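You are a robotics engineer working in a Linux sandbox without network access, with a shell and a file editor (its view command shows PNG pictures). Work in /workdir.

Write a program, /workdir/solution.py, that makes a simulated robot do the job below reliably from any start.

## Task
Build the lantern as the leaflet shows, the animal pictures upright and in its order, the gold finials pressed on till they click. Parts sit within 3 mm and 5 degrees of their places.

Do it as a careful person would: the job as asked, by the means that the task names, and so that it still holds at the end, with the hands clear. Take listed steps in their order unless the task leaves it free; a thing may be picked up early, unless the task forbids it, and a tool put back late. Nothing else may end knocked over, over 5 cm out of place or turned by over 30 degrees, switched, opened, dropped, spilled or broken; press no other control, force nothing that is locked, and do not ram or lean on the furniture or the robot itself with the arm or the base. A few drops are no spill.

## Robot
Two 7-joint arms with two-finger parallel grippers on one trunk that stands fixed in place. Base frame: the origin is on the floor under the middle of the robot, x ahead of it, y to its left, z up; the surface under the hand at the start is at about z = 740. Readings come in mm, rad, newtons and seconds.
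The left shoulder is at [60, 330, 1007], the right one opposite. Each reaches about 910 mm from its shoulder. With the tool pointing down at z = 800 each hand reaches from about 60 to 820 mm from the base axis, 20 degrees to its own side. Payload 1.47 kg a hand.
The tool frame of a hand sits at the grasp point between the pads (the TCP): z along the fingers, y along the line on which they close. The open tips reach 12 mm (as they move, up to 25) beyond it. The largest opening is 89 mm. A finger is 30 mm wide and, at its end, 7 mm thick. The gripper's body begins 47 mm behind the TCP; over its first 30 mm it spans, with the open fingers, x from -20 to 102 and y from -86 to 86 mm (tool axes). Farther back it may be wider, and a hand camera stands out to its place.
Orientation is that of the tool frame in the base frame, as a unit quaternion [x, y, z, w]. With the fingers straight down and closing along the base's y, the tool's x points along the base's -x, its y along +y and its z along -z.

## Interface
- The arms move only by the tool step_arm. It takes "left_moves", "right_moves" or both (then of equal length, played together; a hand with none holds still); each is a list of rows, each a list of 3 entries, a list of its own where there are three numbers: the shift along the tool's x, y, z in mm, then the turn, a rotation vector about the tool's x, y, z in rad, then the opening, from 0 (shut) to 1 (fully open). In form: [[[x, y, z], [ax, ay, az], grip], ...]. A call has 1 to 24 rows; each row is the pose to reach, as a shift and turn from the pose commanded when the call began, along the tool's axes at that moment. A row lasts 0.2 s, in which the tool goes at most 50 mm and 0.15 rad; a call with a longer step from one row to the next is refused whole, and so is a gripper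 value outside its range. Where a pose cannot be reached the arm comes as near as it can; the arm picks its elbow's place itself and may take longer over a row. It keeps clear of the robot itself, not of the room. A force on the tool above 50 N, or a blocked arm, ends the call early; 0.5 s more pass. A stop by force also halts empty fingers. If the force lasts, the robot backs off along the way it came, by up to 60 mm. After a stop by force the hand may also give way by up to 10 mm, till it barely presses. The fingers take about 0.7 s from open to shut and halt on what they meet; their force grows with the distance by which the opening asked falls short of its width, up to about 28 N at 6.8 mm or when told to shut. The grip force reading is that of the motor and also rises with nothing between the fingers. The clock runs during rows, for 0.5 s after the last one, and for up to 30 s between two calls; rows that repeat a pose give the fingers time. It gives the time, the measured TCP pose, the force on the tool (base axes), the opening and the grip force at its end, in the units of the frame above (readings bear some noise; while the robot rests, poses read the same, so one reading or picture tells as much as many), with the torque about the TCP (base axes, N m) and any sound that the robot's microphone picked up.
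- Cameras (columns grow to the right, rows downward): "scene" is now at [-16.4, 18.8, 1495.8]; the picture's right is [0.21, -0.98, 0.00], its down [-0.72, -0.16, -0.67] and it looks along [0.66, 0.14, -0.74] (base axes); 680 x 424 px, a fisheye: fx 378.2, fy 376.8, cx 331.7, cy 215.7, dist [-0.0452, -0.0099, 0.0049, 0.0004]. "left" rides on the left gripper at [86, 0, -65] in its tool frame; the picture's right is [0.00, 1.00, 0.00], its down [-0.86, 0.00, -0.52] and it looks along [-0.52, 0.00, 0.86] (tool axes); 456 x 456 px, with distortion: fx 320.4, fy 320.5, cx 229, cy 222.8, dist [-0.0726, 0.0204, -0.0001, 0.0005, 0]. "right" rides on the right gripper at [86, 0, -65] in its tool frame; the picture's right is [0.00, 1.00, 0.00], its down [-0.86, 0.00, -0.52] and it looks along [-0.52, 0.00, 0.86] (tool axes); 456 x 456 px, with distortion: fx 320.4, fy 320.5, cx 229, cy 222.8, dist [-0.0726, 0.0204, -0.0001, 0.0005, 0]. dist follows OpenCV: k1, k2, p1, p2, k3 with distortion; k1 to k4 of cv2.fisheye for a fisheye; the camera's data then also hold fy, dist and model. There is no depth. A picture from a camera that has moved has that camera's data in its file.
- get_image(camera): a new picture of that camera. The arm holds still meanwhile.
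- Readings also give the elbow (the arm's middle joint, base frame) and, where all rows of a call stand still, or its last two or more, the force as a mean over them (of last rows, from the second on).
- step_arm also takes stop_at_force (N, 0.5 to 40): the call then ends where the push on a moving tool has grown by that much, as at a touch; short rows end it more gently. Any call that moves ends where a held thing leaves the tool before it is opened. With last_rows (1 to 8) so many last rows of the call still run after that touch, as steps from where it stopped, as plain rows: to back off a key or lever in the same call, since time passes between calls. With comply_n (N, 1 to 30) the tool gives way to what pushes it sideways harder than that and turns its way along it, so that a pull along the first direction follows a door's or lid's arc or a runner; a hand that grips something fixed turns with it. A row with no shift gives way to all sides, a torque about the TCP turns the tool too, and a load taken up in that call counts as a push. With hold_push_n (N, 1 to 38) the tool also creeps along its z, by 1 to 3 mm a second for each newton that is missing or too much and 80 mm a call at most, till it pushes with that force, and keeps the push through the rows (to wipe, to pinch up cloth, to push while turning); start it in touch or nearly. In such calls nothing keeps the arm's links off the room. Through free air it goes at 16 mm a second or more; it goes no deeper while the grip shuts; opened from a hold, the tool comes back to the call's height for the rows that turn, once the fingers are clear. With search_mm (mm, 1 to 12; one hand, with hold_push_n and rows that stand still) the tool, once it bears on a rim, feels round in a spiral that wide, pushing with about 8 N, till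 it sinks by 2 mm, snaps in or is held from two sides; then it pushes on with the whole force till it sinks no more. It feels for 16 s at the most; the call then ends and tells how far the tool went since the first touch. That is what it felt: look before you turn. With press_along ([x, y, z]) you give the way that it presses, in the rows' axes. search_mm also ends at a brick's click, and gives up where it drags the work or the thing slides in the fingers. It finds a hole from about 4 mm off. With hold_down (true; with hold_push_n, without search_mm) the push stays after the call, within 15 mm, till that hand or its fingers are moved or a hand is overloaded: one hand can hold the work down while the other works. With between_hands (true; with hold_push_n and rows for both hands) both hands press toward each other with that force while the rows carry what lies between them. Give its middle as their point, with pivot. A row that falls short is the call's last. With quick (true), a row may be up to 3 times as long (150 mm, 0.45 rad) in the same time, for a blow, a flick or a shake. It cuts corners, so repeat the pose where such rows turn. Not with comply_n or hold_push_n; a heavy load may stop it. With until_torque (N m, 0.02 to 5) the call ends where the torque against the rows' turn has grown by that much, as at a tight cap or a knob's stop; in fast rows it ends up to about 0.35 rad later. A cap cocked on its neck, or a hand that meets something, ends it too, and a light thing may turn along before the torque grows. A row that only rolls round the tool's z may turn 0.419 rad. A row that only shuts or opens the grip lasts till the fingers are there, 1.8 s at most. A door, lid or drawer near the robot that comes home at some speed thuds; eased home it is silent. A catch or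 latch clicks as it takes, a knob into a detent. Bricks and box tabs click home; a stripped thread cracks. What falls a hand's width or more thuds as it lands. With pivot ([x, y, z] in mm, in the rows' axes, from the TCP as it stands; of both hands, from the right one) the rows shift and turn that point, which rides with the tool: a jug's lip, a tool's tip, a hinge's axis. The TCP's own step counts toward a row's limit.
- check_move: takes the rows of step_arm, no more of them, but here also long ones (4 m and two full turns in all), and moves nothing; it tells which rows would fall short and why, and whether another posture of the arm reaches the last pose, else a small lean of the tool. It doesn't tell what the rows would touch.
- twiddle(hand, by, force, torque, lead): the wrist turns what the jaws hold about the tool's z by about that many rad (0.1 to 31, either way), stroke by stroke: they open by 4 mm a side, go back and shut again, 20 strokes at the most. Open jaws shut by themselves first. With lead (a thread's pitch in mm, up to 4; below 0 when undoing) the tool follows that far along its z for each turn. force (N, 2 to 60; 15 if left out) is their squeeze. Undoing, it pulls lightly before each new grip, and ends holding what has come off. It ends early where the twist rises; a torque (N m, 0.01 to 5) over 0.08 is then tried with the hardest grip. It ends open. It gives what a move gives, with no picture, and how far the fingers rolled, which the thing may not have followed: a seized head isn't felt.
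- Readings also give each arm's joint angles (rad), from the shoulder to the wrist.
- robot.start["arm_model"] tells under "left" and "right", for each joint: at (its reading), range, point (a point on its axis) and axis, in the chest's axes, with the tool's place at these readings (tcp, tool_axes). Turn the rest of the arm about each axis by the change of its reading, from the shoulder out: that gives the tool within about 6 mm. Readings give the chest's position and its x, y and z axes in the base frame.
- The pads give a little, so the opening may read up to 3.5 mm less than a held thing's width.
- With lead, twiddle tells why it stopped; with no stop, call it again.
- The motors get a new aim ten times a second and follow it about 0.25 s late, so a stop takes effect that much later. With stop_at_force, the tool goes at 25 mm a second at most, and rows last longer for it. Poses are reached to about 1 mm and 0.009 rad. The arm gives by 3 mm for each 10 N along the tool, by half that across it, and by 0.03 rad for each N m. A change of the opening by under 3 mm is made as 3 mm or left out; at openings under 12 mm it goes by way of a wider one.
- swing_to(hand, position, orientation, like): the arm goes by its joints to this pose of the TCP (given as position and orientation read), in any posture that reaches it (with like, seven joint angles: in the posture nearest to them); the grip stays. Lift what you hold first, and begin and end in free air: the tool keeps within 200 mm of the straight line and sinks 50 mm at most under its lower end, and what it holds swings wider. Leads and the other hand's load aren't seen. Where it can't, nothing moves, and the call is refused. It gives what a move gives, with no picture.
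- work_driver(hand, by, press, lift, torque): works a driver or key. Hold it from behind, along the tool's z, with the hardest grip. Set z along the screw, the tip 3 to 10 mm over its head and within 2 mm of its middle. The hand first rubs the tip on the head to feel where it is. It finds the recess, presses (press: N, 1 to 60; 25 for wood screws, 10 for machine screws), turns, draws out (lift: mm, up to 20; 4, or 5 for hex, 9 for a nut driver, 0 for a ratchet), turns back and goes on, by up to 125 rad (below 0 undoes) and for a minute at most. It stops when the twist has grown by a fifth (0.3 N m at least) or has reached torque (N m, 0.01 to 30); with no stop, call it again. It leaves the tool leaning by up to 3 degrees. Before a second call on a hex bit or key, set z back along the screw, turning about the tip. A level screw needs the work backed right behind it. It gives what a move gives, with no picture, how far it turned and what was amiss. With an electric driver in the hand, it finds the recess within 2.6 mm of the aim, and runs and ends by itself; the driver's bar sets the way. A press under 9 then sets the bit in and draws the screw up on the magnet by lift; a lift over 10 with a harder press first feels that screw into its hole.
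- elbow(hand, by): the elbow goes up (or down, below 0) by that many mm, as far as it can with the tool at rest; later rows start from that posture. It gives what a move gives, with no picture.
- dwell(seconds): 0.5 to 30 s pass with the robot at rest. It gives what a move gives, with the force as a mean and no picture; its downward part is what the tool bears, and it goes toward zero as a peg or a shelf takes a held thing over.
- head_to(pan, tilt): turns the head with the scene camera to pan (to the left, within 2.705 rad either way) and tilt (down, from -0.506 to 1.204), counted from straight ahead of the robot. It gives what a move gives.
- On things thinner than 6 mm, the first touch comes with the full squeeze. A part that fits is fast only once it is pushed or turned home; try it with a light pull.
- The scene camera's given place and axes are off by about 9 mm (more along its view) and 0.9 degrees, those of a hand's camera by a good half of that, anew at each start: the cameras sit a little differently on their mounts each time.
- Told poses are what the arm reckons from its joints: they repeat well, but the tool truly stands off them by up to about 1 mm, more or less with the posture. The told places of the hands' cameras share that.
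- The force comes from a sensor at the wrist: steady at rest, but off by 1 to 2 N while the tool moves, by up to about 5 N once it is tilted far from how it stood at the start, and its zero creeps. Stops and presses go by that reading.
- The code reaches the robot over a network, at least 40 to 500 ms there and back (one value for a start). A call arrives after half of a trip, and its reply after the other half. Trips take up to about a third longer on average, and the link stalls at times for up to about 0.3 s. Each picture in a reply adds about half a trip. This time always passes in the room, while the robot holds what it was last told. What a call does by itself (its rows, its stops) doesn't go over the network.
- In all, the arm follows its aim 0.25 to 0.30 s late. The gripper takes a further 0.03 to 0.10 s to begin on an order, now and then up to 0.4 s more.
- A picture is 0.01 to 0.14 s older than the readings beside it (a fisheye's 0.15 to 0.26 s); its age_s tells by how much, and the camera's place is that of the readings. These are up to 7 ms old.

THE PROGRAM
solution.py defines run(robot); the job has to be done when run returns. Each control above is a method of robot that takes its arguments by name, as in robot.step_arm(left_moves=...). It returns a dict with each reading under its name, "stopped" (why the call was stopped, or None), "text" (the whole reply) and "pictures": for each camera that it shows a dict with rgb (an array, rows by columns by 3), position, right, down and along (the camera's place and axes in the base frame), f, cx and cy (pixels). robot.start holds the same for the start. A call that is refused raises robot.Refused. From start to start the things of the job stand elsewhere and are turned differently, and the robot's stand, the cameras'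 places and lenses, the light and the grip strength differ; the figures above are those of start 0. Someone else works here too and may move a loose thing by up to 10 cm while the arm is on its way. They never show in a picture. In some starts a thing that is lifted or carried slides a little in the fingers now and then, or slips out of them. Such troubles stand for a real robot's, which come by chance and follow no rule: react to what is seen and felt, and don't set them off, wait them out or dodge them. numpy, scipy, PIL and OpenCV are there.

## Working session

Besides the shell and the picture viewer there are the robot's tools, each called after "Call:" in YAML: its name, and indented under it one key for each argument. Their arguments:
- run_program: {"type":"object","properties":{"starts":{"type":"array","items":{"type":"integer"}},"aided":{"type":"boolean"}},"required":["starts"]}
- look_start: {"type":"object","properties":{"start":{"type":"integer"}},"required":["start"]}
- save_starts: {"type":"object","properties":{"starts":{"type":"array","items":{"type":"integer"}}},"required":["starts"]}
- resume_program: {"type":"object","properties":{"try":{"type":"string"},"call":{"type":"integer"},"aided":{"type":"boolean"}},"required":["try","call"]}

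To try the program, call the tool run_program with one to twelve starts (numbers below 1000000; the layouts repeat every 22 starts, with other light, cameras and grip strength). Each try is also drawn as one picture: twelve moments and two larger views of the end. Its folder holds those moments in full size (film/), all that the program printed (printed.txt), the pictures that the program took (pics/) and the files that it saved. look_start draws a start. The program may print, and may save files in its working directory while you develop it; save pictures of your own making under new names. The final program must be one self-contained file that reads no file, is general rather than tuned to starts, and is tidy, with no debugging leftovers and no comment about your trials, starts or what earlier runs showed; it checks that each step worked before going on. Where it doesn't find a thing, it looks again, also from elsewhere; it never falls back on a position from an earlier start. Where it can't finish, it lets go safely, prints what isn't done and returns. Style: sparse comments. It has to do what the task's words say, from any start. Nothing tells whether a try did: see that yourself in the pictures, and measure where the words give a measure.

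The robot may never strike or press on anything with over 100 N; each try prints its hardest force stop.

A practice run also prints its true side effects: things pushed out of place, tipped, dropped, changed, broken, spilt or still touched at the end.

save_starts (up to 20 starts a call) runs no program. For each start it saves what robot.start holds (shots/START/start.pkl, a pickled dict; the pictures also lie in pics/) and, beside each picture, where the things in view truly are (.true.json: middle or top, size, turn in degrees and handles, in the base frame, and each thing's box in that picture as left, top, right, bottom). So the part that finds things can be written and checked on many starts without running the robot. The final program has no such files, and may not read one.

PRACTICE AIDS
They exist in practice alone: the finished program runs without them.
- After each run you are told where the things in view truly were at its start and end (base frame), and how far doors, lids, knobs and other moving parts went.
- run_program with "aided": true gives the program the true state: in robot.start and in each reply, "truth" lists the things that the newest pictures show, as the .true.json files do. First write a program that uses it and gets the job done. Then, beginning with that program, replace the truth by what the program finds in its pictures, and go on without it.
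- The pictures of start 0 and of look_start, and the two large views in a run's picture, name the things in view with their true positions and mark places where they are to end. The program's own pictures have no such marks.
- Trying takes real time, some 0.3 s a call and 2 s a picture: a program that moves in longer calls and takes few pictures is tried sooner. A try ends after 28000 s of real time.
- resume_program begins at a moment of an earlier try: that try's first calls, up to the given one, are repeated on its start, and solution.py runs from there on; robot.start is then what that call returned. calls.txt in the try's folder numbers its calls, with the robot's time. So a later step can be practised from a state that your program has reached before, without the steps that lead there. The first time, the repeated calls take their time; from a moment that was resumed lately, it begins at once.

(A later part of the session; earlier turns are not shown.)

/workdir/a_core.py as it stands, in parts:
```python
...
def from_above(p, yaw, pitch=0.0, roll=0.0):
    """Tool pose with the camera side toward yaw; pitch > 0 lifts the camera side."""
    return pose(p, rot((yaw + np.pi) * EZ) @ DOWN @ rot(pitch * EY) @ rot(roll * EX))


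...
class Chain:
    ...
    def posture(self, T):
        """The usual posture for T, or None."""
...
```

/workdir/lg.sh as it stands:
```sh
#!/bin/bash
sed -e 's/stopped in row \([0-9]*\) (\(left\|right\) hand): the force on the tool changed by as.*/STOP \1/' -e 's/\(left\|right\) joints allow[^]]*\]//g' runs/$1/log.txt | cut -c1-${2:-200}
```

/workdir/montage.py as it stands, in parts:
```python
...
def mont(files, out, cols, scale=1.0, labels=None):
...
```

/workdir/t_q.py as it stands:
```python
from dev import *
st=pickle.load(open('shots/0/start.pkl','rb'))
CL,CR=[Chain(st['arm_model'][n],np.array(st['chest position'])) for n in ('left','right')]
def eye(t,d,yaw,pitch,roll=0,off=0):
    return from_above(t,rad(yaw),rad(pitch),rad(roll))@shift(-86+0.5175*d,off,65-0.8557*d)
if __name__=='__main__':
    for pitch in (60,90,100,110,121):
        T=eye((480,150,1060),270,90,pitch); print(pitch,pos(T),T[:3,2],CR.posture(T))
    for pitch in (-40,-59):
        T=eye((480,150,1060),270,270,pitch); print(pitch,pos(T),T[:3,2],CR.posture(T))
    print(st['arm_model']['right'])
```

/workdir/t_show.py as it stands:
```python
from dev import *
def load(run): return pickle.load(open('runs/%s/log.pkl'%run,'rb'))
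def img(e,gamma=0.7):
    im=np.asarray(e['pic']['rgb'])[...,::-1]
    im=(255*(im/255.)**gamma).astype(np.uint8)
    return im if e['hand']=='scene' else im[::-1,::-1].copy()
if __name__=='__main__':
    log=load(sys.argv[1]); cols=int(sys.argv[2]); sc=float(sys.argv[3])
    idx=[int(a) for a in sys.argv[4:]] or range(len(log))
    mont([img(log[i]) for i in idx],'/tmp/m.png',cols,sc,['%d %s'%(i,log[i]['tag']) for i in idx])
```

Call:
run_program:
  starts: [224,225,226,227,228,229,230,231,232]
  aided: true

```text
start 224: the program ran to its end; ended at 76 s after 57 calls; force stops 0; side effects: none; picture: runs/020_start224/film.png
truly, at the start (base frame, mm): electric candle middle [613.0, 51.0, 778.0], turned 92.0 degrees; grooved post middle [685.0, 442.0, 828.0], turned -90.0 degrees; grooved post middle [685.0, 392.0, 828.0], turned -90.0 degrees; grooved post middle [686.0, 342.0, 828.0], turned -90.0 degrees; grooved post middle [686.0, 292.0, 828.0], turned -90.0 degrees; rabbit pane middle [643.0, 670.0, 794.0], turned -90.0 degrees; fret rail middle [711.0, 176.0, 751.0], turned -35.0 degrees; dog pane middle [643.0, 550.0, 794.0], turned -90.0 degrees; fret rail middle [352.0, -140.0, 751.0], turned 83.0 degrees; cat pane middle [658.0, -83.0, 794.0], turned -85.0 degrees; fret rail middle [448.0, 8.0, 751.0], turned 107.0 degrees; bear pane middle [669.0, -202.0, 794.0], turned -85.0 degrees; fret rail middle [518.0, -16.0, 751.0], turned -110.0 degrees; top frame middle [513.0, 432.0, 761.0], turned -82.0 degrees; lantern roof middle [479.0, 588.0, 770.0], turned 60.0 degrees; gold finial middle [535.0, -124.0, 749.0], turned 42.0 degrees
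truly, at the end (base frame, mm): fret rail middle [352.0, -140.0, 751.0], turned 83.0 degrees; top frame middle [513.0, 432.0, 761.0], turned -82.0 degrees; gold finial middle [338.0, 65.0, 749.0], turned 170.0 degrees; gold finial middle [391.0, 227.0, 749.0], turned -35.0 degrees; frame rest middle [513.0, 432.0, 748.0], turned -82.0 degrees

start 225: the program ran to its end; ended at 95 s after 57 calls; force stops 0; side effects: none; picture: runs/020_start225/film.png
truly, at the start (base frame, mm): electric candle middle [701.0, 12.0, 778.0], turned 86.0 degrees; grooved post middle [705.0, 256.0, 828.0], turned -93.0 degrees; grooved post middle [703.0, 206.0, 828.0], turned -93.0 degrees; grooved post middle [700.0, 156.0, 828.0], turned -93.0 degrees; grooved post middle [698.0, 106.0, 828.0], turned -93.0 degrees; rabbit pane middle [615.0, 505.0, 794.0], turned -83.0 degrees; fret rail middle [292.0, -293.0, 751.0], turned -124.0 degrees; dog pane middle [630.0, 386.0, 794.0], turned -83.0 degrees; fret rail middle [581.0, -96.0, 751.0], turned -69.0 degrees; cat pane middle [718.0, -185.0, 794.0], turned -94.0 degrees; fret rail middle [386.0, 7.0, 751.0], turned 109.0 degrees; bear pane middle [710.0, -305.0, 794.0], turned -94.0 degrees; fret rail middle [520.0, -183.0, 751.0], turned -154.0 degrees; top frame middle [535.0, 236.0, 761.0], turned -94.0 degrees; lantern roof middle [389.0, 457.0, 770.0], turned -167.0 degrees; gold finial middle [326.0, 163.0, 749.0], turned -36.0 degrees
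truly, at the end (base frame, mm): fret rail middle [292.0, -293.0, 751.0], turned -124.0 degrees; lantern roof middle [389.0, 457.0, 770.0], turned -167.0 degrees; gold finial middle [326.0, 163.0, 749.0], turned -36.0 degrees; gold finial middle [416.0, -267.0, 749.0], turned -33.0 degrees; gold finial middle [322.0, -136.0, 749.0], turned -70.0 degrees

start 226: the program ran to its end; ended at 76 s after 57 calls; force stops 0; side effects: none; picture: runs/020_start226/film.png
truly, at the start (base frame, mm): electric candle middle [616.0, 11.0, 778.0], turned 173.0 degrees; grooved post middle [687.0, 397.0, 828.0], turned -95.0 degrees; grooved post middle [683.0, 347.0, 828.0], turned -95.0 degrees; grooved post middle [678.0, 298.0, 828.0], turned -95.0 degrees; grooved post middle [673.0, 248.0, 828.0], turned -95.0 degrees; rabbit pane middle [618.0, 637.0, 794.0], turned -88.0 degrees; fret rail middle [614.0, -350.0, 751.0], turned -16.0 degrees; dog pane middle [621.0, 517.0, 794.0], turned -88.0 degrees; fret rail middle [487.0, -113.0, 751.0], turned -100.0 degrees; cat pane middle [703.0, -67.0, 794.0], turned -97.0 degrees; fret rail middle [427.0, -38.0, 751.0], turned -61.0 degrees; bear pane middle [688.0, -186.0, 794.0], turned -97.0 degrees; fret rail middle [510.0, -205.0, 751.0], turned -147.0 degrees; top frame middle [445.0, 361.0, 761.0], turned -117.0 degrees; lantern roof middle [526.0, 591.0, 770.0], turned -76.0 degrees; gold finial middle [538.0, 29.0, 749.0], turned -121.0 degrees
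truly, at the end (base frame, mm): top frame middle [445.0, 361.0, 761.0], turned -117.0 degrees; gold finial middle [364.0, 108.0, 749.0], turned 115.0 degrees; frame rest middle [445.0, 361.0, 748.0], turned -117.0 degrees

start 227: the program ran to its end; ended at 87 s after 57 calls; force stops 0; side effects: none; picture: runs/020_start227/film.png
truly, at the start (base frame, mm): electric candle middle [598.0, 5.0, 778.0], turned 122.0 degrees; grooved post middle [671.0, 368.0, 828.0], turned -87.0 degrees; grooved post middle [674.0, 318.0, 828.0], turned -87.0 degrees; grooved post middle [677.0, 268.0, 828.0], turned -87.0 degrees; grooved post middle [680.0, 218.0, 828.0], turned -87.0 degrees; rabbit pane middle [656.0, 607.0, 794.0], turned -96.0 degrees; fret rail middle [393.0, 16.0, 751.0], turned 24.0 degrees; dog pane middle [644.0, 487.0, 794.0], turned -96.0 degrees; fret rail middle [727.0, -108.0, 751.0], turned -82.0 degrees; cat pane middle [638.0, -101.0, 794.0], turned -99.0 degrees; fret rail middle [719.0, 120.0, 751.0], turned -157.0 degrees; bear pane middle [618.0, -219.0, 794.0], turned -99.0 degrees; fret rail middle [462.0, -126.0, 751.0], turned -30.0 degrees; top frame middle [454.0, 351.0, 761.0], turned -104.0 degrees; lantern roof middle [411.0, 573.0, 770.0], turned 148.0 degrees; gold finial middle [758.0, 58.0, 749.0], turned 45.0 degrees
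truly, at the end (base frame, mm): fret rail middle [393.0, 16.0, 751.0], turned 24.0 degrees; fret rail middle [462.0, -126.0, 751.0], turned -30.0 degrees; top frame middle [454.0, 351.0, 761.0], turned -104.0 degrees; lantern roof middle [411.0, 573.0, 770.0], turned 148.0 degrees; frame rest middle [454.0, 351.0, 748.0], turned -104.0 degrees

start 228: the program ran to its end; ended at 85 s after 57 calls; force stops 0; side effects: none; picture: runs/020_start228/film.png
truly, at the start (base frame, mm): electric candle middle [726.0, -118.0, 778.0], turned 12.0 degrees; grooved post middle [726.0, 393.0, 828.0], turned -105.0 degrees; grooved post middle [713.0, 345.0, 828.0], turned -105.0 degrees; grooved post middle [700.0, 296.0, 828.0], turned -105.0 degrees; grooved post middle [687.0, 248.0, 828.0], turned -105.0 degrees; rabbit pane middle [636.0, 629.0, 794.0], turned -81.0 degrees; fret rail middle [802.0, -184.0, 751.0], turned 72.0 degrees; dog pane middle [654.0, 510.0, 794.0], turned -81.0 degrees; fret rail middle [581.0, -246.0, 751.0], turned 179.0 degrees; cat pane middle [647.0, -31.0, 794.0], turned -104.0 degrees; fret rail middle [354.0, 135.0, 751.0], turned -94.0 degrees; bear pane middle [617.0, -147.0, 794.0], turned -104.0 degrees; fret rail middle [487.0, -204.0, 751.0], turned 106.0 degrees; top frame middle [526.0, 350.0, 761.0], turned -108.0 degrees; lantern roof middle [507.0, 515.0, 770.0], turned 167.0 degrees; gold finial middle [501.0, -310.0, 749.0], turned 44.0 degrees
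truly, at the end (base frame, mm): fret rail middle [354.0, 135.0, 751.0], turned -94.0 degrees; top frame middle [526.0, 350.0, 761.0], turned -108.0 degrees; lantern roof middle [507.0, 515.0, 770.0], turned 167.0 degrees

start 229: the program ran to its end; ended at 79 s after 57 calls; force stops 0; side effects: none; picture: runs/020_start229/film.png
truly, at the start (base frame, mm): electric candle middle [430.0, -212.0, 778.0], turned -99.0 degrees; grooved post middle [751.0, 362.0, 828.0], turned -97.0 degrees; grooved post middle [745.0, 313.0, 828.0], turned -97.0 degrees; grooved post middle [740.0, 263.0, 828.0], turned -97.0 degrees; grooved post middle [734.0, 214.0, 828.0], turned -97.0 degrees; rabbit pane middle [660.0, 641.0, 794.0], turned -93.0 degrees; fret rail middle [571.0, -122.0, 751.0], turned -71.0 degrees; dog pane middle [654.0, 521.0, 794.0], turned -93.0 degrees; fret rail middle [641.0, -155.0, 751.0], turned -89.0 degrees; cat pane middle [731.0, -89.0, 794.0], turned -75.0 degrees; fret rail middle [739.0, 107.0, 751.0], turned -46.0 degrees; bear pane middle [762.0, -205.0, 794.0], turned -75.0 degrees; fret rail middle [524.0, -182.0, 751.0], turned 92.0 degrees; top frame middle [501.0, 365.0, 761.0], turned -75.0 degrees; lantern roof middle [408.0, 530.0, 770.0], turned 66.0 degrees; gold finial middle [633.0, -342.0, 749.0], turned -173.0 degrees
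truly, at the end (base frame, mm): electric candle middle [430.0, -212.0, 778.0], turned -99.0 degrees; top frame middle [501.0, 365.0, 761.0], turned -75.0 degrees; lantern roof middle [408.0, 530.0, 770.0], turned 66.0 degrees

start 230: the program ran to its end; ended at 85 s after 57 calls; force stops 0; side effects: pressed on wall left with the arm or base; picture: runs/020_start230/film.png
truly, at the start (base frame, mm): electric candle middle [529.0, 25.0, 778.0], turned -8.0 degrees; grooved post middle [680.0, 435.0, 828.0], turned -90.0 degrees; grooved post middle [680.0, 385.0, 828.0], turned -90.0 degrees; grooved post middle [680.0, 335.0, 828.0], turned -90.0 degrees; grooved post middle [680.0, 285.0, 828.0], turned -90.0 degrees; rabbit pane middle [634.0, 707.0, 794.0], turned -81.0 degrees; fret rail middle [378.0, -4.0, 751.0], turned 72.0 degrees; dog pane middle [652.0, 589.0, 794.0], turned -81.0 degrees; fret rail middle [385.0, -113.0, 751.0], turned -27.0 degrees; cat pane middle [697.0, -60.0, 794.0], turned -90.0 degrees; fret rail middle [683.0, 71.0, 751.0], turned 68.0 degrees; bear pane middle [698.0, -180.0, 794.0], turned -90.0 degrees; fret rail middle [475.0, -29.0, 751.0], turned 166.0 degrees; top frame middle [446.0, 401.0, 761.0], turned -83.0 degrees; lantern roof middle [797.0, 344.0, 770.0], turned 161.0 degrees; gold finial middle [562.0, -176.0, 749.0], turned 58.0 degrees
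truly, at the end (base frame, mm): electric candle middle [529.0, 25.0, 778.0], turned -8.0 degrees; fret rail middle [378.0, -4.0, 751.0], turned 72.0 degrees; fret rail middle [385.0, -113.0, 751.0], turned -27.0 degrees; cat pane middle [697.0, -60.0, 794.0], turned -90.0 degrees; fret rail middle [683.0, 71.0, 751.0], turned 68.0 degrees; bear pane middle [698.0, -180.0, 794.0], turned -90.0 degrees; fret rail middle [475.0, -29.0, 751.0], turned 166.0 degrees; top frame middle [446.0, 401.0, 761.0], turned -83.0 degrees; gold finial middle [562.0, -176.0, 749.0], turned 58.0 degrees; gold finial middle [414.0, 226.0, 749.0], turned -143.0 degrees; gold finial middle [476.0, -279.0, 749.0], turned -144.0 degrees; frame rest middle [446.0, 401.0, 748.0], turned -83.0 degrees; pane stand middle [700.0, -120.0, 750.0], turned -90.0 degrees

start 231: the program ran to its end; ended at 74 s after 57 calls; force stops 0; side effects: none; picture: runs/020_start231/film.png
truly, at the start (base frame, mm): electric candle middle [750.0, 160.0, 778.0], turned 81.0 degrees; grooved post middle [750.0, 387.0, 828.0], turned -95.0 degrees; grooved post middle [746.0, 337.0, 828.0], turned -95.0 degrees; grooved post middle [742.0, 287.0, 828.0], turned -95.0 degrees; grooved post middle [738.0, 238.0, 828.0], turned -95.0 degrees; rabbit pane middle [678.0, 645.0, 794.0], turned -82.0 degrees; fret rail middle [817.0, -236.0, 751.0], turned 142.0 degrees; dog pane middle [694.0, 526.0, 794.0], turned -82.0 degrees; fret rail middle [483.0, -258.0, 751.0], turned -27.0 degrees; cat pane middle [704.0, -122.0, 794.0], turned -105.0 degrees; fret rail middle [789.0, -46.0, 751.0], turned 66.0 degrees; bear pane middle [672.0, -238.0, 794.0], turned -105.0 degrees; fret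 rail middle [491.0, -42.0, 751.0], turned 126.0 degrees; top frame middle [483.0, 347.0, 761.0], turned -84.0 degrees; lantern roof middle [577.0, 478.0, 770.0], turned 89.0 degrees; gold finial middle [711.0, 93.0, 749.0], turned 168.0 degrees
truly, at the end (base frame, mm): top frame middle [483.0, 347.0, 761.0], turned -84.0 degrees; lantern roof middle [577.0, 478.0, 770.0], turned 89.0 degrees

start 232: the program ran to its end; ended at 80 s after 57 calls; force stops 0; side effects: none; picture: runs/020_start232/film.png
truly, at the start (base frame, mm): electric candle middle [533.0, -188.0, 778.0], turned -28.0 degrees; grooved post middle [731.0, 378.0, 828.0], turned -95.0 degrees; grooved post middle [727.0, 328.0, 828.0], turned -95.0 degrees; grooved post middle [723.0, 278.0, 828.0], turned -95.0 degrees; grooved post middle [719.0, 228.0, 828.0], turned -95.0 degrees; rabbit pane middle [567.0, 656.0, 794.0], turned -92.0 degrees; fret rail middle [366.0, 103.0, 751.0], turned -27.0 degrees; dog pane middle [562.0, 536.0, 794.0], turned -92.0 degrees; fret rail middle [700.0, -232.0, 751.0], turned 82.0 degrees; cat pane middle [622.0, -1.0, 794.0], turned -89.0 degrees; fret rail middle [379.0, -196.0, 751.0], turned -2.0 degrees; bear pane middle [623.0, -121.0, 794.0], turned -89.0 degrees; fret rail middle [705.0, -54.0, 751.0], turned -125.0 degrees; top frame middle [433.0, 329.0, 761.0], turned -92.0 degrees; lantern roof middle [464.0, 496.0, 770.0], turned -87.0 degrees; gold finial middle [469.0, -179.0, 749.0], turned -6.0 degrees
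truly, at the end (base frame, mm): fret rail middle [366.0, 103.0, 751.0], turned -27.0 degrees; fret rail middle [379.0, -196.0, 751.0], turned -2.0 degrees; top frame middle [433.0, 329.0, 761.0], turned -92.0 degrees; lantern roof middle [464.0, 496.0, 770.0], turned -87.0 degrees; gold finial middle [388.0, 208.0, 749.0], turned 160.0 degrees; frame rest middle [433.0, 329.0, 748.0], turned -92.0 degrees
```

Call:
run_program:
  starts: [233,234,235,236,237,238,239,240,241]
  aided: true

```text
start 233: the program ran to its end; ended at 89 s after 57 calls; force stops 0; side effects: none; picture: runs/021_start233/film.png
truly, at the start (base frame, mm): electric candle middle [726.0, 206.0, 778.0], turned 18.0 degrees; grooved post middle [725.0, 425.0, 828.0], turned -108.0 degrees; grooved post middle [710.0, 378.0, 828.0], turned -108.0 degrees; grooved post middle [694.0, 330.0, 828.0], turned -108.0 degrees; grooved post middle [679.0, 283.0, 828.0], turned -108.0 degrees; rabbit pane middle [636.0, 665.0, 794.0], turned -114.0 degrees; fret rail middle [482.0, -6.0, 751.0], turned 16.0 degrees; dog pane middle [588.0, 555.0, 794.0], turned -114.0 degrees; fret rail middle [742.0, 104.0, 751.0], turned -89.0 degrees; cat pane middle [663.0, -50.0, 794.0], turned -90.0 degrees; fret rail middle [420.0, -107.0, 751.0], turned 11.0 degrees; bear pane middle [663.0, -170.0, 794.0], turned -90.0 degrees; fret rail middle [591.0, 13.0, 751.0], turned -108.0 degrees; top frame middle [434.0, 387.0, 761.0], turned -99.0 degrees; lantern roof middle [396.0, 533.0, 770.0], turned -165.0 degrees; gold finial middle [369.0, 254.0, 749.0], turned -49.0 degrees
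truly, at the end (base frame, mm): fret rail middle [420.0, -107.0, 751.0], turned 11.0 degrees; top frame middle [434.0, 387.0, 761.0], turned -99.0 degrees; lantern roof middle [396.0, 533.0, 770.0], turned -165.0 degrees; gold finial middle [369.0, 254.0, 749.0], turned -49.0 degrees; frame rest middle [434.0, 387.0, 748.0], turned -99.0 degrees

start 234: the program ran to its end; ended at 75 s after 57 calls; force stops 0; side effects: none; picture: runs/021_start234/film.png
truly, at the start (base frame, mm): electric candle middle [664.0, -337.0, 778.0], turned -30.0 degrees; grooved post middle [727.0, 334.0, 828.0], turned -69.0 degrees; grooved post middle [745.0, 287.0, 828.0], turned -69.0 degrees; grooved post middle [763.0, 240.0, 828.0], turned -69.0 degrees; grooved post middle [780.0, 194.0, 828.0], turned -69.0 degrees; rabbit pane middle [693.0, 614.0, 794.0], turned -111.0 degrees; fret rail middle [709.0, 40.0, 751.0], turned -79.0 degrees; dog pane middle [650.0, 502.0, 794.0], turned -111.0 degrees; fret rail middle [437.0, -207.0, 751.0], turned -116.0 degrees; cat pane middle [713.0, -100.0, 794.0], turned -90.0 degrees; fret rail middle [807.0, 59.0, 751.0], turned 101.0 degrees; bear pane middle [713.0, -220.0, 794.0], turned -90.0 degrees; fret rail middle [433.0, -28.0, 751.0], turned 95.0 degrees; top frame middle [509.0, 337.0, 761.0], turned -90.0 degrees; lantern roof middle [398.0, 512.0, 770.0], turned -58.0 degrees; gold finial middle [522.0, -157.0, 749.0], turned -82.0 degrees
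truly, at the end (base frame, mm): grooved post middle [780.0, 194.0, 828.0], turned -69.0 degrees; fret rail middle [437.0, -207.0, 751.0], turned -116.0 degrees; top frame middle [509.0, 337.0, 761.0], turned -90.0 degrees; lantern roof middle [398.0, 512.0, 770.0], turned -58.0 degrees; gold finial middle [382.0, 132.0, 749.0], turned 174.0 degrees

start 235: the program ran to its end; ended at 79 s after 57 calls; force stops 0; side effects: none; picture: runs/021_start235/film.png
truly, at the start (base frame, mm): electric candle middle [649.0, -290.0, 778.0], turned -116.0 degrees; grooved post middle [730.0, 309.0, 828.0], turned -92.0 degrees; grooved post middle [729.0, 259.0, 828.0], turned -92.0 degrees; grooved post middle [727.0, 209.0, 828.0], turned -92.0 degrees; grooved post middle [726.0, 159.0, 828.0], turned -92.0 degrees; rabbit pane middle [677.0, 559.0, 794.0], turned -83.0 degrees; fret rail middle [787.0, -174.0, 751.0], turned -86.0 degrees; dog pane middle [691.0, 439.0, 794.0], turned -83.0 degrees; fret rail middle [523.0, -125.0, 751.0], turned -115.0 degrees; cat pane middle [727.0, -128.0, 794.0], turned -89.0 degrees; fret rail middle [426.0, 50.0, 751.0], turned -135.0 degrees; bear pane middle [729.0, -248.0, 794.0], turned -89.0 degrees; fret rail middle [584.0, -211.0, 751.0], turned -90.0 degrees; top frame middle [469.0, 276.0, 761.0], turned -87.0 degrees; lantern roof middle [563.0, 433.0, 770.0], turned -103.0 degrees; gold finial middle [620.0, -346.0, 749.0], turned -161.0 degrees
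truly, at the end (base frame, mm): top frame middle [469.0, 276.0, 761.0], turned -87.0 degrees; lantern roof middle [563.0, 433.0, 770.0], turned -103.0 degrees

start 236: the program ran to its end; ended at 83 s after 57 calls; force stops 0; side effects: none; picture: runs/021_start236/film.png
truly, at the start (base frame, mm): electric candle middle [571.0, -233.0, 778.0], turned 98.0 degrees; grooved post middle [715.0, 305.0, 828.0], turned -104.0 degrees; grooved post middle [703.0, 257.0, 828.0], turned -104.0 degrees; grooved post middle [690.0, 208.0, 828.0], turned -104.0 degrees; grooved post middle [678.0, 160.0, 828.0], turned -104.0 degrees; rabbit pane middle [642.0, 587.0, 794.0], turned -87.0 degrees; fret rail middle [397.0, -97.0, 751.0], turned 23.0 degrees; dog pane middle [647.0, 467.0, 794.0], turned -87.0 degrees; fret rail middle [522.0, -62.0, 751.0], turned -117.0 degrees; cat pane middle [643.0, -169.0, 794.0], turned -82.0 degrees; fret rail middle [389.0, 162.0, 751.0], turned -69.0 degrees; bear pane middle [660.0, -288.0, 794.0], turned -82.0 degrees; fret rail middle [850.0, -191.0, 751.0], turned 82.0 degrees; top frame middle [512.0, 310.0, 761.0], turned -67.0 degrees; lantern roof middle [459.0, 620.0, 770.0], turned -48.0 degrees; gold finial middle [439.0, -370.0, 749.0], turned 133.0 degrees
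truly, at the end (base frame, mm): fret rail middle [397.0, -97.0, 751.0], turned 23.0 degrees; fret rail middle [389.0, 162.0, 751.0], turned -69.0 degrees; top frame middle [512.0, 310.0, 761.0], turned -67.0 degrees; gold finial middle [439.0, -370.0, 749.0], turned 133.0 degrees

start 237: the program ran to its end; ended at 82 s after 57 calls; force stops 0; side effects: none; picture: runs/021_start237/film.png
truly, at the start (base frame, mm): electric candle middle [315.0, -26.0, 778.0], turned -156.0 degrees; grooved post middle [693.0, 270.0, 828.0], turned -95.0 degrees; grooved post middle [688.0, 220.0, 828.0], turned -95.0 degrees; grooved post middle [684.0, 170.0, 828.0], turned -95.0 degrees; grooved post middle [679.0, 120.0, 828.0], turned -95.0 degrees; rabbit pane middle [652.0, 538.0, 794.0], turned -92.0 degrees; fret rail middle [452.0, -237.0, 751.0], turned 135.0 degrees; dog pane middle [649.0, 419.0, 794.0], turned -92.0 degrees; fret rail middle [376.0, -322.0, 751.0], turned 110.0 degrees; cat pane middle [662.0, -201.0, 794.0], turned -88.0 degrees; fret rail middle [443.0, -117.0, 751.0], turned -24.0 degrees; bear pane middle [666.0, -321.0, 794.0], turned -88.0 degrees; fret rail middle [589.0, -364.0, 751.0], turned 101.0 degrees; top frame middle [410.0, 250.0, 761.0], turned -66.0 degrees; lantern roof middle [396.0, 437.0, 770.0], turned 80.0 degrees; gold finial middle [608.0, -244.0, 749.0], turned 168.0 degrees
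truly, at the end (base frame, mm): electric candle middle [315.0, -26.0, 778.0], turned -156.0 degrees; fret rail middle [452.0, -237.0, 751.0], turned 135.0 degrees; fret rail middle [376.0, -322.0, 751.0], turned 110.0 degrees; fret rail middle [443.0, -117.0, 751.0], turned -24.0 degrees; top frame middle [410.0, 250.0, 761.0], turned -66.0 degrees; lantern roof middle [396.0, 437.0, 770.0], turned 80.0 degrees

start 238: the program ran to its end; ended at 80 s after 57 calls; force stops 0; side effects: none; picture: runs/021_start238/film.png
truly, at the start (base frame, mm): electric candle middle [442.0, -25.0, 778.0], turned -115.0 degrees; grooved post middle [694.0, 277.0, 828.0], turned -91.0 degrees; grooved post middle [693.0, 227.0, 828.0], turned -91.0 degrees; grooved post middle [692.0, 177.0, 828.0], turned -91.0 degrees; grooved post middle [692.0, 127.0, 828.0], turned -91.0 degrees; rabbit pane middle [655.0, 560.0, 794.0], turned -96.0 degrees; fret rail middle [752.0, -252.0, 751.0], turned 102.0 degrees; dog pane middle [642.0, 440.0, 794.0], turned -96.0 degrees; fret rail middle [385.0, -134.0, 751.0], turned 79.0 degrees; cat pane middle [641.0, -213.0, 794.0], turned -120.0 degrees; fret rail middle [656.0, -39.0, 751.0], turned 19.0 degrees; bear pane middle [580.0, -317.0, 794.0], turned -120.0 degrees; fret rail middle [419.0, -262.0, 751.0], turned 126.0 degrees; top frame middle [500.0, 298.0, 761.0], turned -53.0 degrees; lantern roof middle [499.0, 465.0, 770.0], turned -57.0 degrees; gold finial middle [485.0, -152.0, 749.0], turned -101.0 degrees
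truly, at the end (base frame, mm): fret rail middle [385.0, -134.0, 751.0], turned 79.0 degrees; fret rail middle [419.0, -262.0, 751.0], turned 126.0 degrees; top frame middle [500.0, 298.0, 761.0], turned -53.0 degrees; lantern roof middle [499.0, 465.0, 770.0], turned -57.0 degrees; gold finial middle [337.0, -87.0, 749.0], turned -73.0 degrees

start 239: the program ran to its end; ended at 98 s after 57 calls; force stops 0; side effects: none; picture: runs/021_start239/film.png
truly, at the start (base frame, mm): electric candle middle [273.0, -143.0, 778.0], turned 108.0 degrees; grooved post middle [703.0, 292.0, 828.0], turned -78.0 degrees; grooved post middle [713.0, 243.0, 828.0], turned -78.0 degrees; grooved post middle [723.0, 194.0, 828.0], turned -78.0 degrees; grooved post middle [733.0, 145.0, 828.0], turned -78.0 degrees; rabbit pane middle [652.0, 563.0, 794.0], turned -92.0 degrees; fret rail middle [665.0, -86.0, 751.0], turned 39.0 degrees; dog pane middle [647.0, 443.0, 794.0], turned -92.0 degrees; fret rail middle [411.0, -258.0, 751.0], turned -91.0 degrees; cat pane middle [663.0, -200.0, 794.0], turned -90.0 degrees; fret rail middle [554.0, -254.0, 751.0], turned -89.0 degrees; bear pane middle [663.0, -320.0, 794.0], turned -90.0 degrees; fret rail middle [471.0, -111.0, 751.0], turned 121.0 degrees; top frame middle [438.0, 221.0, 761.0], turned -86.0 degrees; lantern roof middle [387.0, 442.0, 770.0], turned 62.0 degrees; gold finial middle [393.0, 76.0, 749.0], turned 168.0 degrees
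truly, at the end (base frame, mm): electric candle middle [273.0, -143.0, 778.0], turned 108.0 degrees; fret rail middle [411.0, -258.0, 751.0], turned -91.0 degrees; top frame middle [438.0, 221.0, 761.0], turned -86.0 degrees; lantern roof middle [387.0, 442.0, 770.0], turned 62.0 degrees

start 240: the program ran to its end; ended at 92 s after 57 calls; force stops 0; side effects: none; picture: runs/021_start240/film.png
truly, at the start (base frame, mm): electric candle middle [420.0, -62.0, 778.0], turned 97.0 degrees; grooved post middle [738.0, 350.0, 828.0], turned -93.0 degrees; grooved post middle [736.0, 300.0, 828.0], turned -93.0 degrees; grooved post middle [734.0, 250.0, 828.0], turned -93.0 degrees; grooved post middle [731.0, 200.0, 828.0], turned -93.0 degrees; rabbit pane middle [645.0, 527.0, 794.0], turned -86.0 degrees; fret rail middle [731.0, 63.0, 751.0], turned -27.0 degrees; dog pane middle [654.0, 408.0, 794.0], turned -86.0 degrees; fret rail middle [509.0, -60.0, 751.0], turned -48.0 degrees; cat pane middle [663.0, -150.0, 794.0], turned -90.0 degrees; fret rail middle [665.0, -36.0, 751.0], turned -140.0 degrees; bear pane middle [663.0, -270.0, 794.0], turned -90.0 degrees; fret rail middle [582.0, -100.0, 751.0], turned 99.0 degrees; top frame middle [497.0, 308.0, 761.0], turned -74.0 degrees; lantern roof middle [340.0, 424.0, 770.0], turned -105.0 degrees; gold finial middle [590.0, -216.0, 749.0], turned -15.0 degrees
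truly, at the end (base frame, mm): electric candle middle [420.0, -62.0, 778.0], turned 97.0 degrees; top frame middle [497.0, 308.0, 761.0], turned -74.0 degrees; lantern roof middle [340.0, 424.0, 770.0], turned -105.0 degrees; gold finial middle [438.0, -279.0, 749.0], turned 67.0 degrees

start 241: the program ran to its end; ended at 89 s after 57 calls; force stops 0; side effects: none; picture: runs/021_start241/film.png
truly, at the start (base frame, mm): electric candle middle [715.0, 111.0, 778.0], turned -142.0 degrees; grooved post middle [685.0, 346.0, 828.0], turned -82.0 degrees; grooved post middle [692.0, 297.0, 828.0], turned -82.0 degrees; grooved post middle [698.0, 247.0, 828.0], turned -82.0 degrees; grooved post middle [705.0, 198.0, 828.0], turned -82.0 degrees; rabbit pane middle [656.0, 588.0, 794.0], turned -97.0 degrees; fret rail middle [343.0, -80.0, 751.0], turned 13.0 degrees; dog pane middle [643.0, 469.0, 794.0], turned -97.0 degrees; fret rail middle [720.0, -72.0, 751.0], turned 105.0 degrees; cat pane middle [601.0, -81.0, 794.0], turned -106.0 degrees; fret rail middle [604.0, -350.0, 751.0], turned -145.0 degrees; bear pane middle [569.0, -196.0, 794.0], turned -106.0 degrees; fret rail middle [414.0, -193.0, 751.0], turned 163.0 degrees; top frame middle [530.0, 345.0, 761.0], turned -90.0 degrees; lantern roof middle [541.0, 548.0, 770.0], turned -174.0 degrees; gold finial middle [622.0, 304.0, 749.0], turned 85.0 degrees
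truly, at the end (base frame, mm): fret rail middle [343.0, -80.0, 751.0], turned 13.0 degrees; fret rail middle [414.0, -193.0, 751.0], turned 163.0 degrees; top frame middle [530.0, 345.0, 761.0], turned -90.0 degrees; gold finial middle [433.0, 262.0, 749.0], turned -171.0 degrees; gold finial middle [350.0, 203.0, 749.0], turned 56.0 degrees; gold finial middle [393.0, 110.0, 749.0], turned -65.0 degrees
```

```bash
cd /workdir && grep -E "REFUSED|NOIK" runs/0{18,19,20,21}*/log.txt | cut -c1-250; ./lg.sh 020_start230 170 | grep -v dwell | head -30; python3 - <<'E'
from t_show import *
runs=sorted(glob.glob('runs/01[89]_*')+glob.glob('runs/02[01]_*'),key=lambda r:int(r.split('start')[1]))
ims=[img(load(r[5:])[0]) for r in runs]
mont(ims,'/tmp/m.png',5,0.6,[r[-3:] for r in runs])
E
```

```text
   1 step_arm left {} t 1.1 p [ 301.6  649.9 1100.3] F [-0.1  0.1 -0.2] M [ 0.01 -0.03  0.  ] gap 88.7 0.0  
   2 step_arm right {} t 2.2 p [ 440.4 -142.  1099.5] F [ 0.2  0.2 -0.2] M [-0.03  0.03  0.  ] gap 88.7 0.0  
   3 swing_to right {} t 5.9 p [ 300.3 -350.  1099.8] F [ 0.3  0.1 -0.1] M [-0.02  0.04  0.  ] gap 88.7 0.1  
   4 swing_to left {} t 9.4 p [ 259.7  539.9 1099.6] F [ 0.1 -0.1 -0.3] M [0.02 0.03 0.  ] gap 88.7 0.0  
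   5 head_to left {'pan': 0.15, 'tilt': 0.85} t 10.6 p [ 259.8  540.  1099.7] F [ 0.2 -0.1  0. ] M [ 0.02  0.03 -0.01] gap 88.7 0.0  
[(0.6141746044158936, array([[  1.  ,   0.  ,   0.  , 532.57],
       [  0.  ,   1.  ,   0.  , 177.7 ],
       [  0.  ,   0.  ,   1.  , 740.  ],
       [  0.  ,   0.  ,   0.  ,   1.  ]]))]
   8 swing_to left {} t 14.1 p [ 390.2  574.8 1089.6] F [ 0.3  0.2 -0.4] M [0.01 0.03 0.  ] gap 88.7 0.2  
   11 swing_to left {} t 17.4 p [ 644.4  546.3 1090. ] F [ 0.2 -0.3  0. ] M [0.02 0.01 0.02] gap 88.7 0.1  
   14 swing_to left {} t 20.5 p [ 681.   229.2 1089.9] F [-0.2 -0.2  0.6] M [0.03 0.03 0.  ] gap 88.7 0.0  
   17 swing_to left {} t 24.0 p [ 380.6  200.4 1089.9] F [0.3 0.1 0. ] M [0.   0.03 0.  ] gap 88.7 0.0  
   20 swing_to left {} t 27.2 p [492.5 177.3 927.4] F [ 0.2  0.1 -0.1] M [-0.01  0.03 -0.02] gap 88.7 0.0  
   23 swing_to left {} t 31.2 p [529.3 193.8 922.3] F [0.3 0.  0. ] M [0.01 0.04 0.  ] gap 88.7 0.1  
   26 swing_to left {} t 37.8 p [530.  161.1 922. ] F [0.2 0.  0. ] M [0.01 0.02 0.  ] gap 88.7 0.1  
   29 swing_to left {} t 43.1 p [598.5 176.9 993. ] F [ 0.2  0.  -0.1] M [ 0.    0.03 -0.01] gap 88.7 0.1  
   32 swing_to left {} t 47.2 p [ 582.5  218.  1090.6] F [ 0.2  0.2 -0.2] M [-0.02  0.   -0.04] gap 88.7 0.0  
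   35 swing_to left {} t 51.9 p [ 381.4  299.6 1090.7] F [ 0.1  0.  -0.1] M [ 0.    0.01 -0.01] gap 88.7 0.0  
   36 swing_to left {} t 53.8 p [ 259.6  540.1 1099.6] F [0.1 0.1 0.1] M [-0.01  0.01  0.  ] gap 88.7 0.1  
   37 swing_to right {} t 56.6 p [ 385.7 -264.2 1084.8] F [-0.4  0.6  1. ] M [-0.07  0.02 -0.02] gap 88.7 0.1 stopped (right hand): the arm was blocked (forearm on someth
   40 swing_to right {} t 60.9 p [ 660.2 -200.6 1089.7] F [0.1 0.8 1.1] M [-0.1   0.12 -0.06] gap 88.7 0.1  hardest press of base, trunk or arm so far: 248 N | stops so f
   43 swing_to right {} t 64.0 p [494.2 140.7 944.2] F [ 0.5 -0.4  1.4] M [-0.04  0.17  0.04] gap 88.7 0.1  hardest press of base, trunk or arm so far: 248 N | stops so f
   46 swing_to right {} t 68.7 p [479.9 149.6 931.9] F [-0.1  0.5  1.3] M [-0.03  0.1  -0.03] gap 88.7 0.0  hardest press of base, trunk or arm so far: 248 N | stops so f
   49 swing_to right {} t 76.1 p [492.4 133.9 931.8] F [ 1.3 -1.   0.1] M [0.1  0.15 0.08] gap 88.7 0.1  hardest press of base, trunk or arm so far: 248 N | stops so far:
   52 swing_to right {} t 80.6 p [ 416.8 -152.9 1083.5] F [0.1 0.  1.2] M [-0.01  0.11  0.  ] gap 88.7 0.0 stopped (right hand): the arm was blocked; the commanded pose i
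   53 swing_to right {} t 81.8 p [ 415.6 -176.8 1083. ] F [0.  0.  1.2] M [-0.01  0.09 -0.01] gap 88.7 0.0 stopped (right hand): the arm was blocked; the commanded pose i
   54 head_to left {'pan': 0.0, 'tilt': -0.4} t 83.9 p [ 261.3  539.2 1100.3] F [ 0.1 -0.1  0.1] M [0.01 0.01 0.  ] gap 88.7 0.1  the right forearm leant on something, up
```

View /tmp/m.png

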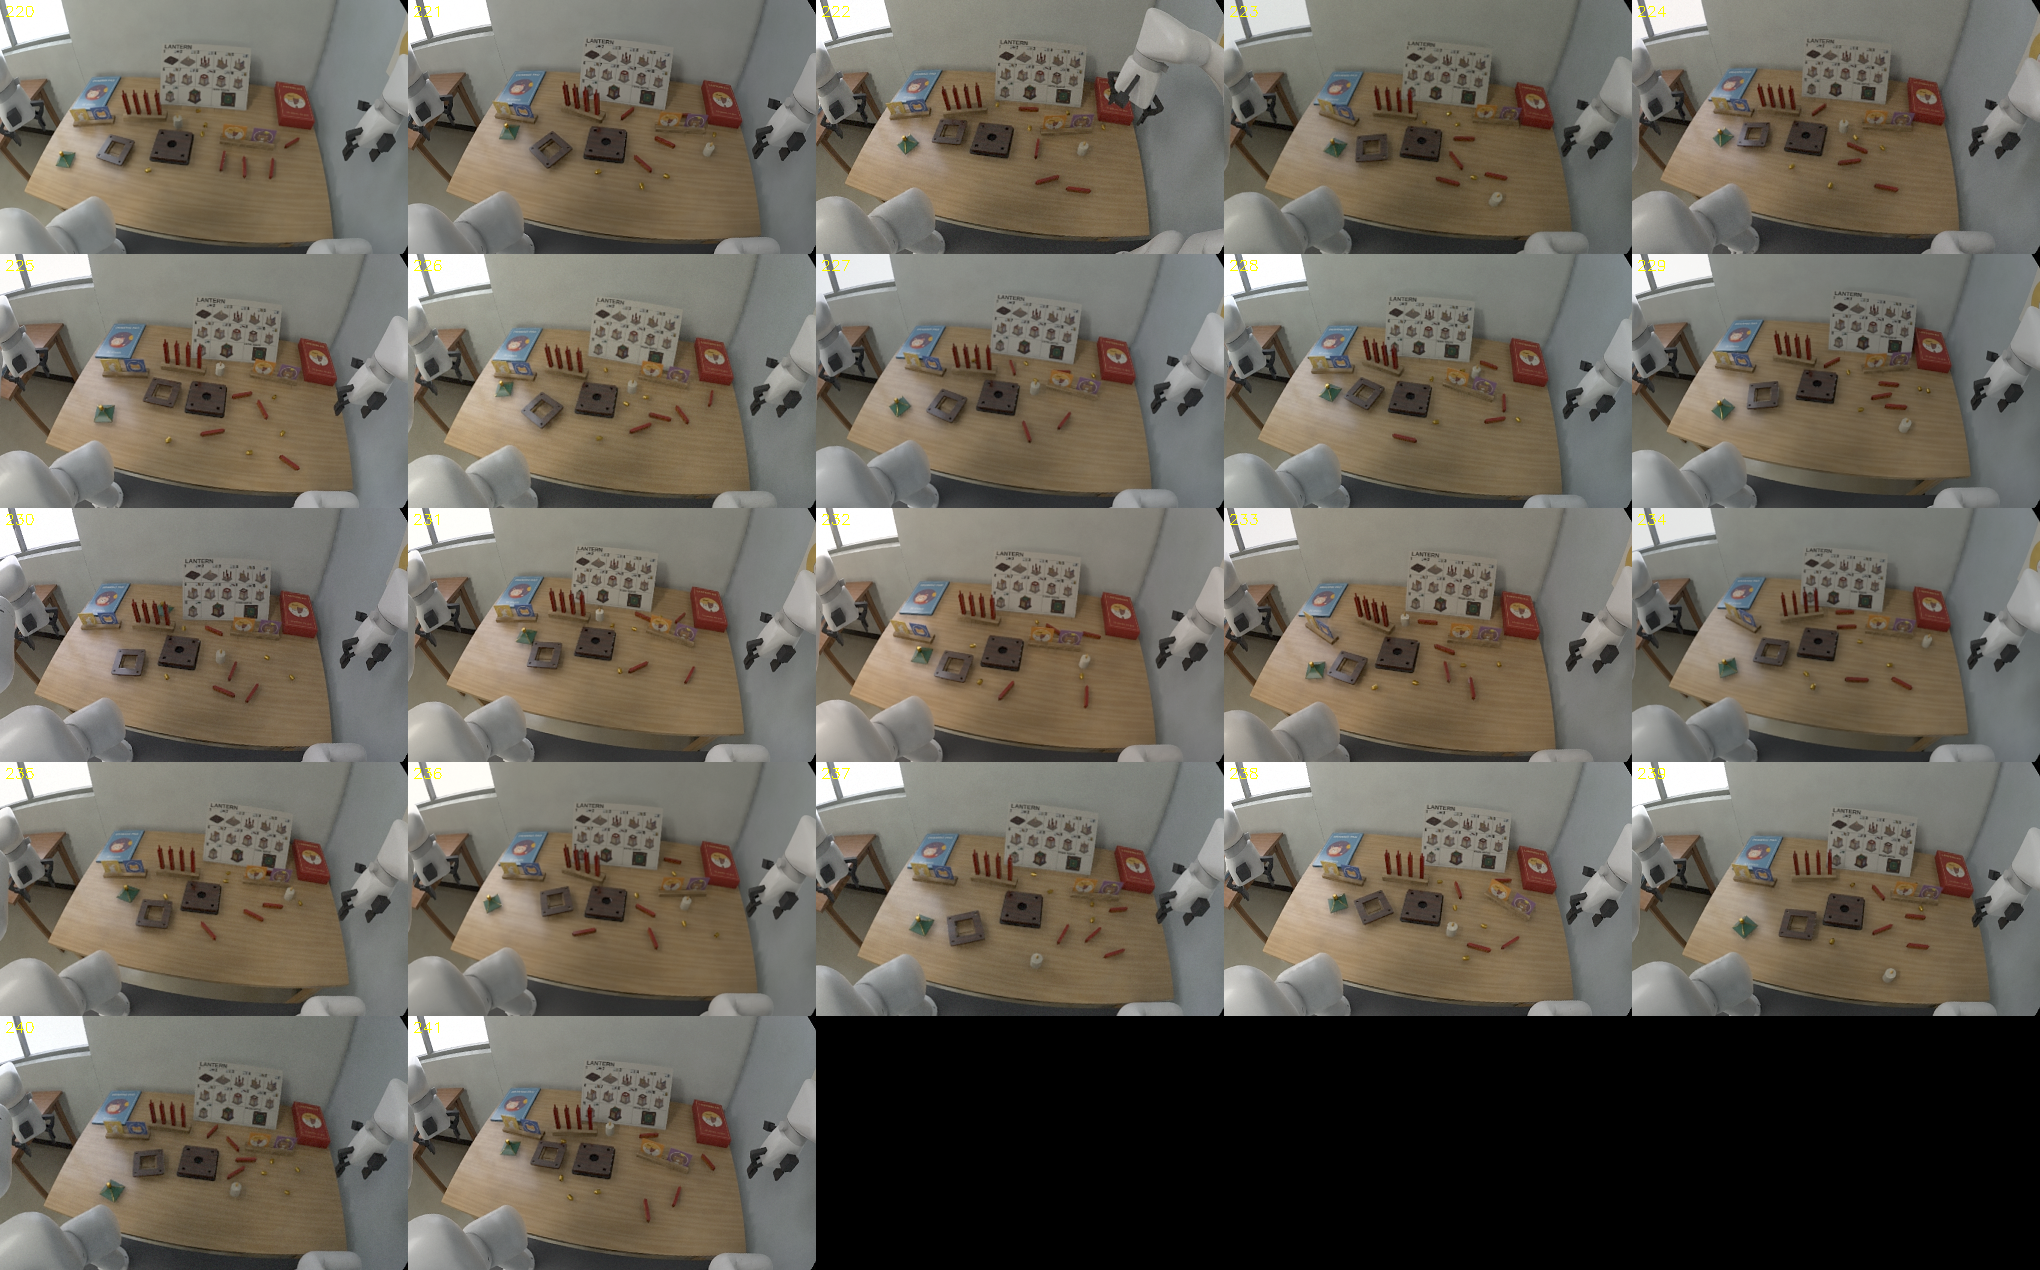

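```bash
cd /workdir && grep -E "swing_to right" runs/020_start230/log.txt | cut -c1-520 | sed -n '2p;7,8p'; grep "head_to" runs/020_start230/log.txt | tail -1 | cut -c100-600;  grep -E "swing_to right" runs/019_start222/log.txt | cut -c1-400 | head -3; python3 - <<'E'
from t_show import *
from t_q import *
runs=sorted(glob.glob('runs/01[89]_*')+glob.glob('runs/02[01]_*'),key=lambda r:int(r.split('start')[1]))
for r in runs:
    log=load(r[5:])
    out=[]
    for e in log:
        if e['hand']=='scene': continue
        C=CL if e['hand']=='left' else CR
        q=C.posture(e['at'])
        d=np.abs(q-e['q']).max() if q is not None else 9
        if d>0.15: out.append('%s %s want %s got %s'%(e['hand'],e['tag'],q,e['q']))
    print(r[-3:],*out[:3],sep='\n    ')
print(CR.low,CR.high,CR.points,CR.axes,CR.at)
print(CR.posture(from_above((300,-350,1100),0)))
E
```

```text
   37 swing_to right {} t 56.6 p [ 385.7 -264.2 1084.8] F [-0.4  0.6  1. ] M [-0.07  0.02 -0.02] gap 88.7 0.1 stopped (right hand): the arm was blocked (forearm on something outside); the commanded pose is now the measured one the right forearm leant on something, up to 249 N | hardest press of base, trunk or arm so far: 248 N | stops so far: 1 | stopped (right hand): the arm was blocked (forearm on something outside); the commanded pose is now the measured one
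   52 swing_to right {} t 80.6 p [ 416.8 -152.9 1083.5] F [0.1 0.  1.2] M [-0.01  0.11  0.  ] gap 88.7 0.0 stopped (right hand): the arm was blocked; the commanded pose is now the measured one the right forearm leant on something, up to 34 N | hardest press of base, trunk or arm so far: 248 N | stops so far: 2 | stopped (right hand): the arm was blocked; the commanded pose is now the measured one
   53 swing_to right {} t 81.8 p [ 415.6 -176.8 1083. ] F [0.  0.  1.2] M [-0.01  0.09 -0.01] gap 88.7 0.0 stopped (right hand): the arm was blocked; the commanded pose is now the measured one the right forearm leant on something, up to 27 N | hardest press of base, trunk or arm so far: 248 N | stops so far: 3 | stopped (right hand): the arm was blocked; the commanded pose is now the measured one
[0.01 0.01 0.  ] gap 88.7 0.1  the right forearm leant on something, up to 13 N | hardest press of base, trunk or arm so far: 248 N | stops so far: 3
   3 swing_to right {} t 3.8 p [ 417.5 -213.9 1105.4] F [ 0.4 -0.2 -0.4] M [0.02 0.05 0.  ] gap 88.9 0.0 stopped (right hand): the arm was blocked; the commanded pose is now the measured one the right forearm leant on something, up to 26 N | stops so far: 1 | stopped (right hand): the arm was blocked; the commanded pose is now the measured one
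   37 swing_to right {} t 50.2 p [ 415.5 -210.4 1102.1] F [-0.4 -0.4 -0.5] M [ 0.06 -0.07  0.  ] gap 88.9 0.2 stopped (right hand): the arm was blocked (forearm on something outside); the commanded pose is now the measured one the right forearm leant on something, up to 40 N | hardest press of base, trunk or arm so far: 40 N | stops so far: 2 | stopped (right hand): the arm was blocked (forearm on
   40 swing_to right {} t 54.7 p [ 660.8 -200.4 1089.7] F [0.6 0.1 0.9] M [-0.01  0.13 -0.01] gap 88.9 0.0  hardest press of base, trunk or arm so far: 40 N | stops so far: 2
220
    left base want [ 0.21  0.07  0.03  2.1   0.21  0.97 -1.63] got [ 0.05  0.07  0.19  2.1   0.2   0.97 -1.62]
221
222
    right top want [ 0.3  -0.35  0.    2.01  0.04  1.47 -2.  ] got [ 0.67 -0.37 -0.29  2.01 -0.07  1.47 -1.9 ]
    right top want [ 0.27  0.08 -0.02  1.8  -0.19  0.75  0.35] got [ 0.42  0.08 -0.18  1.8  -0.17  0.74  0.34]
223
224
225
226
227
228
229
230
231
232
233
    left base want [ 0.22  0.07  0.02  2.1   0.21  0.97 -1.61] got [ 0.06  0.07  0.19  2.1   0.19  0.97 -1.6 ]
234
235
236
237
    right base want [ 0.68  0.05  0.02  2.31  0.26  0.17 -0.32] got [ 0.46  0.06  0.24  2.31  0.21  0.17 -0.28]
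238
239
    right base want [ 0.67 -0.    0.    2.37  0.35  0.18 -0.43] got [ 0.46  0.    0.22  2.37  0.34  0.18 -0.43]
240
241
[-3.05 -2.02 -3.05 -0.05 -3.05 -1.66 -3.05] [3.05 2.06 3.05 3.16 3.05 3.11 3.05] [[  60.  -330.2 1007. ]
 [  60.  -330.2 1007. ]
 [  50.3 -335.1 1299.8]
 [  94.7 -307.2 1301.7]
 [ 391.5 -120.7 1280.3]
 [ 391.5 -120.7 1280.3]
 [ 455.9  -80.3 1183.3]] [[ 0.    0.    1.  ]
 [-0.45  0.89  0.  ]
 [-0.03 -0.02  1.  ]
 [-0.53  0.85 -0.  ]
 [ 0.81  0.51 -0.28]
 [-0.53  0.85 -0.  ]
 [ 0.    0.   -1.  ]] [ 0.47 -0.04  0.09  1.89  0.    1.29 -2.58]
[-0.08 -0.8  -0.    2.31  0.    1.63 -0.08]
```

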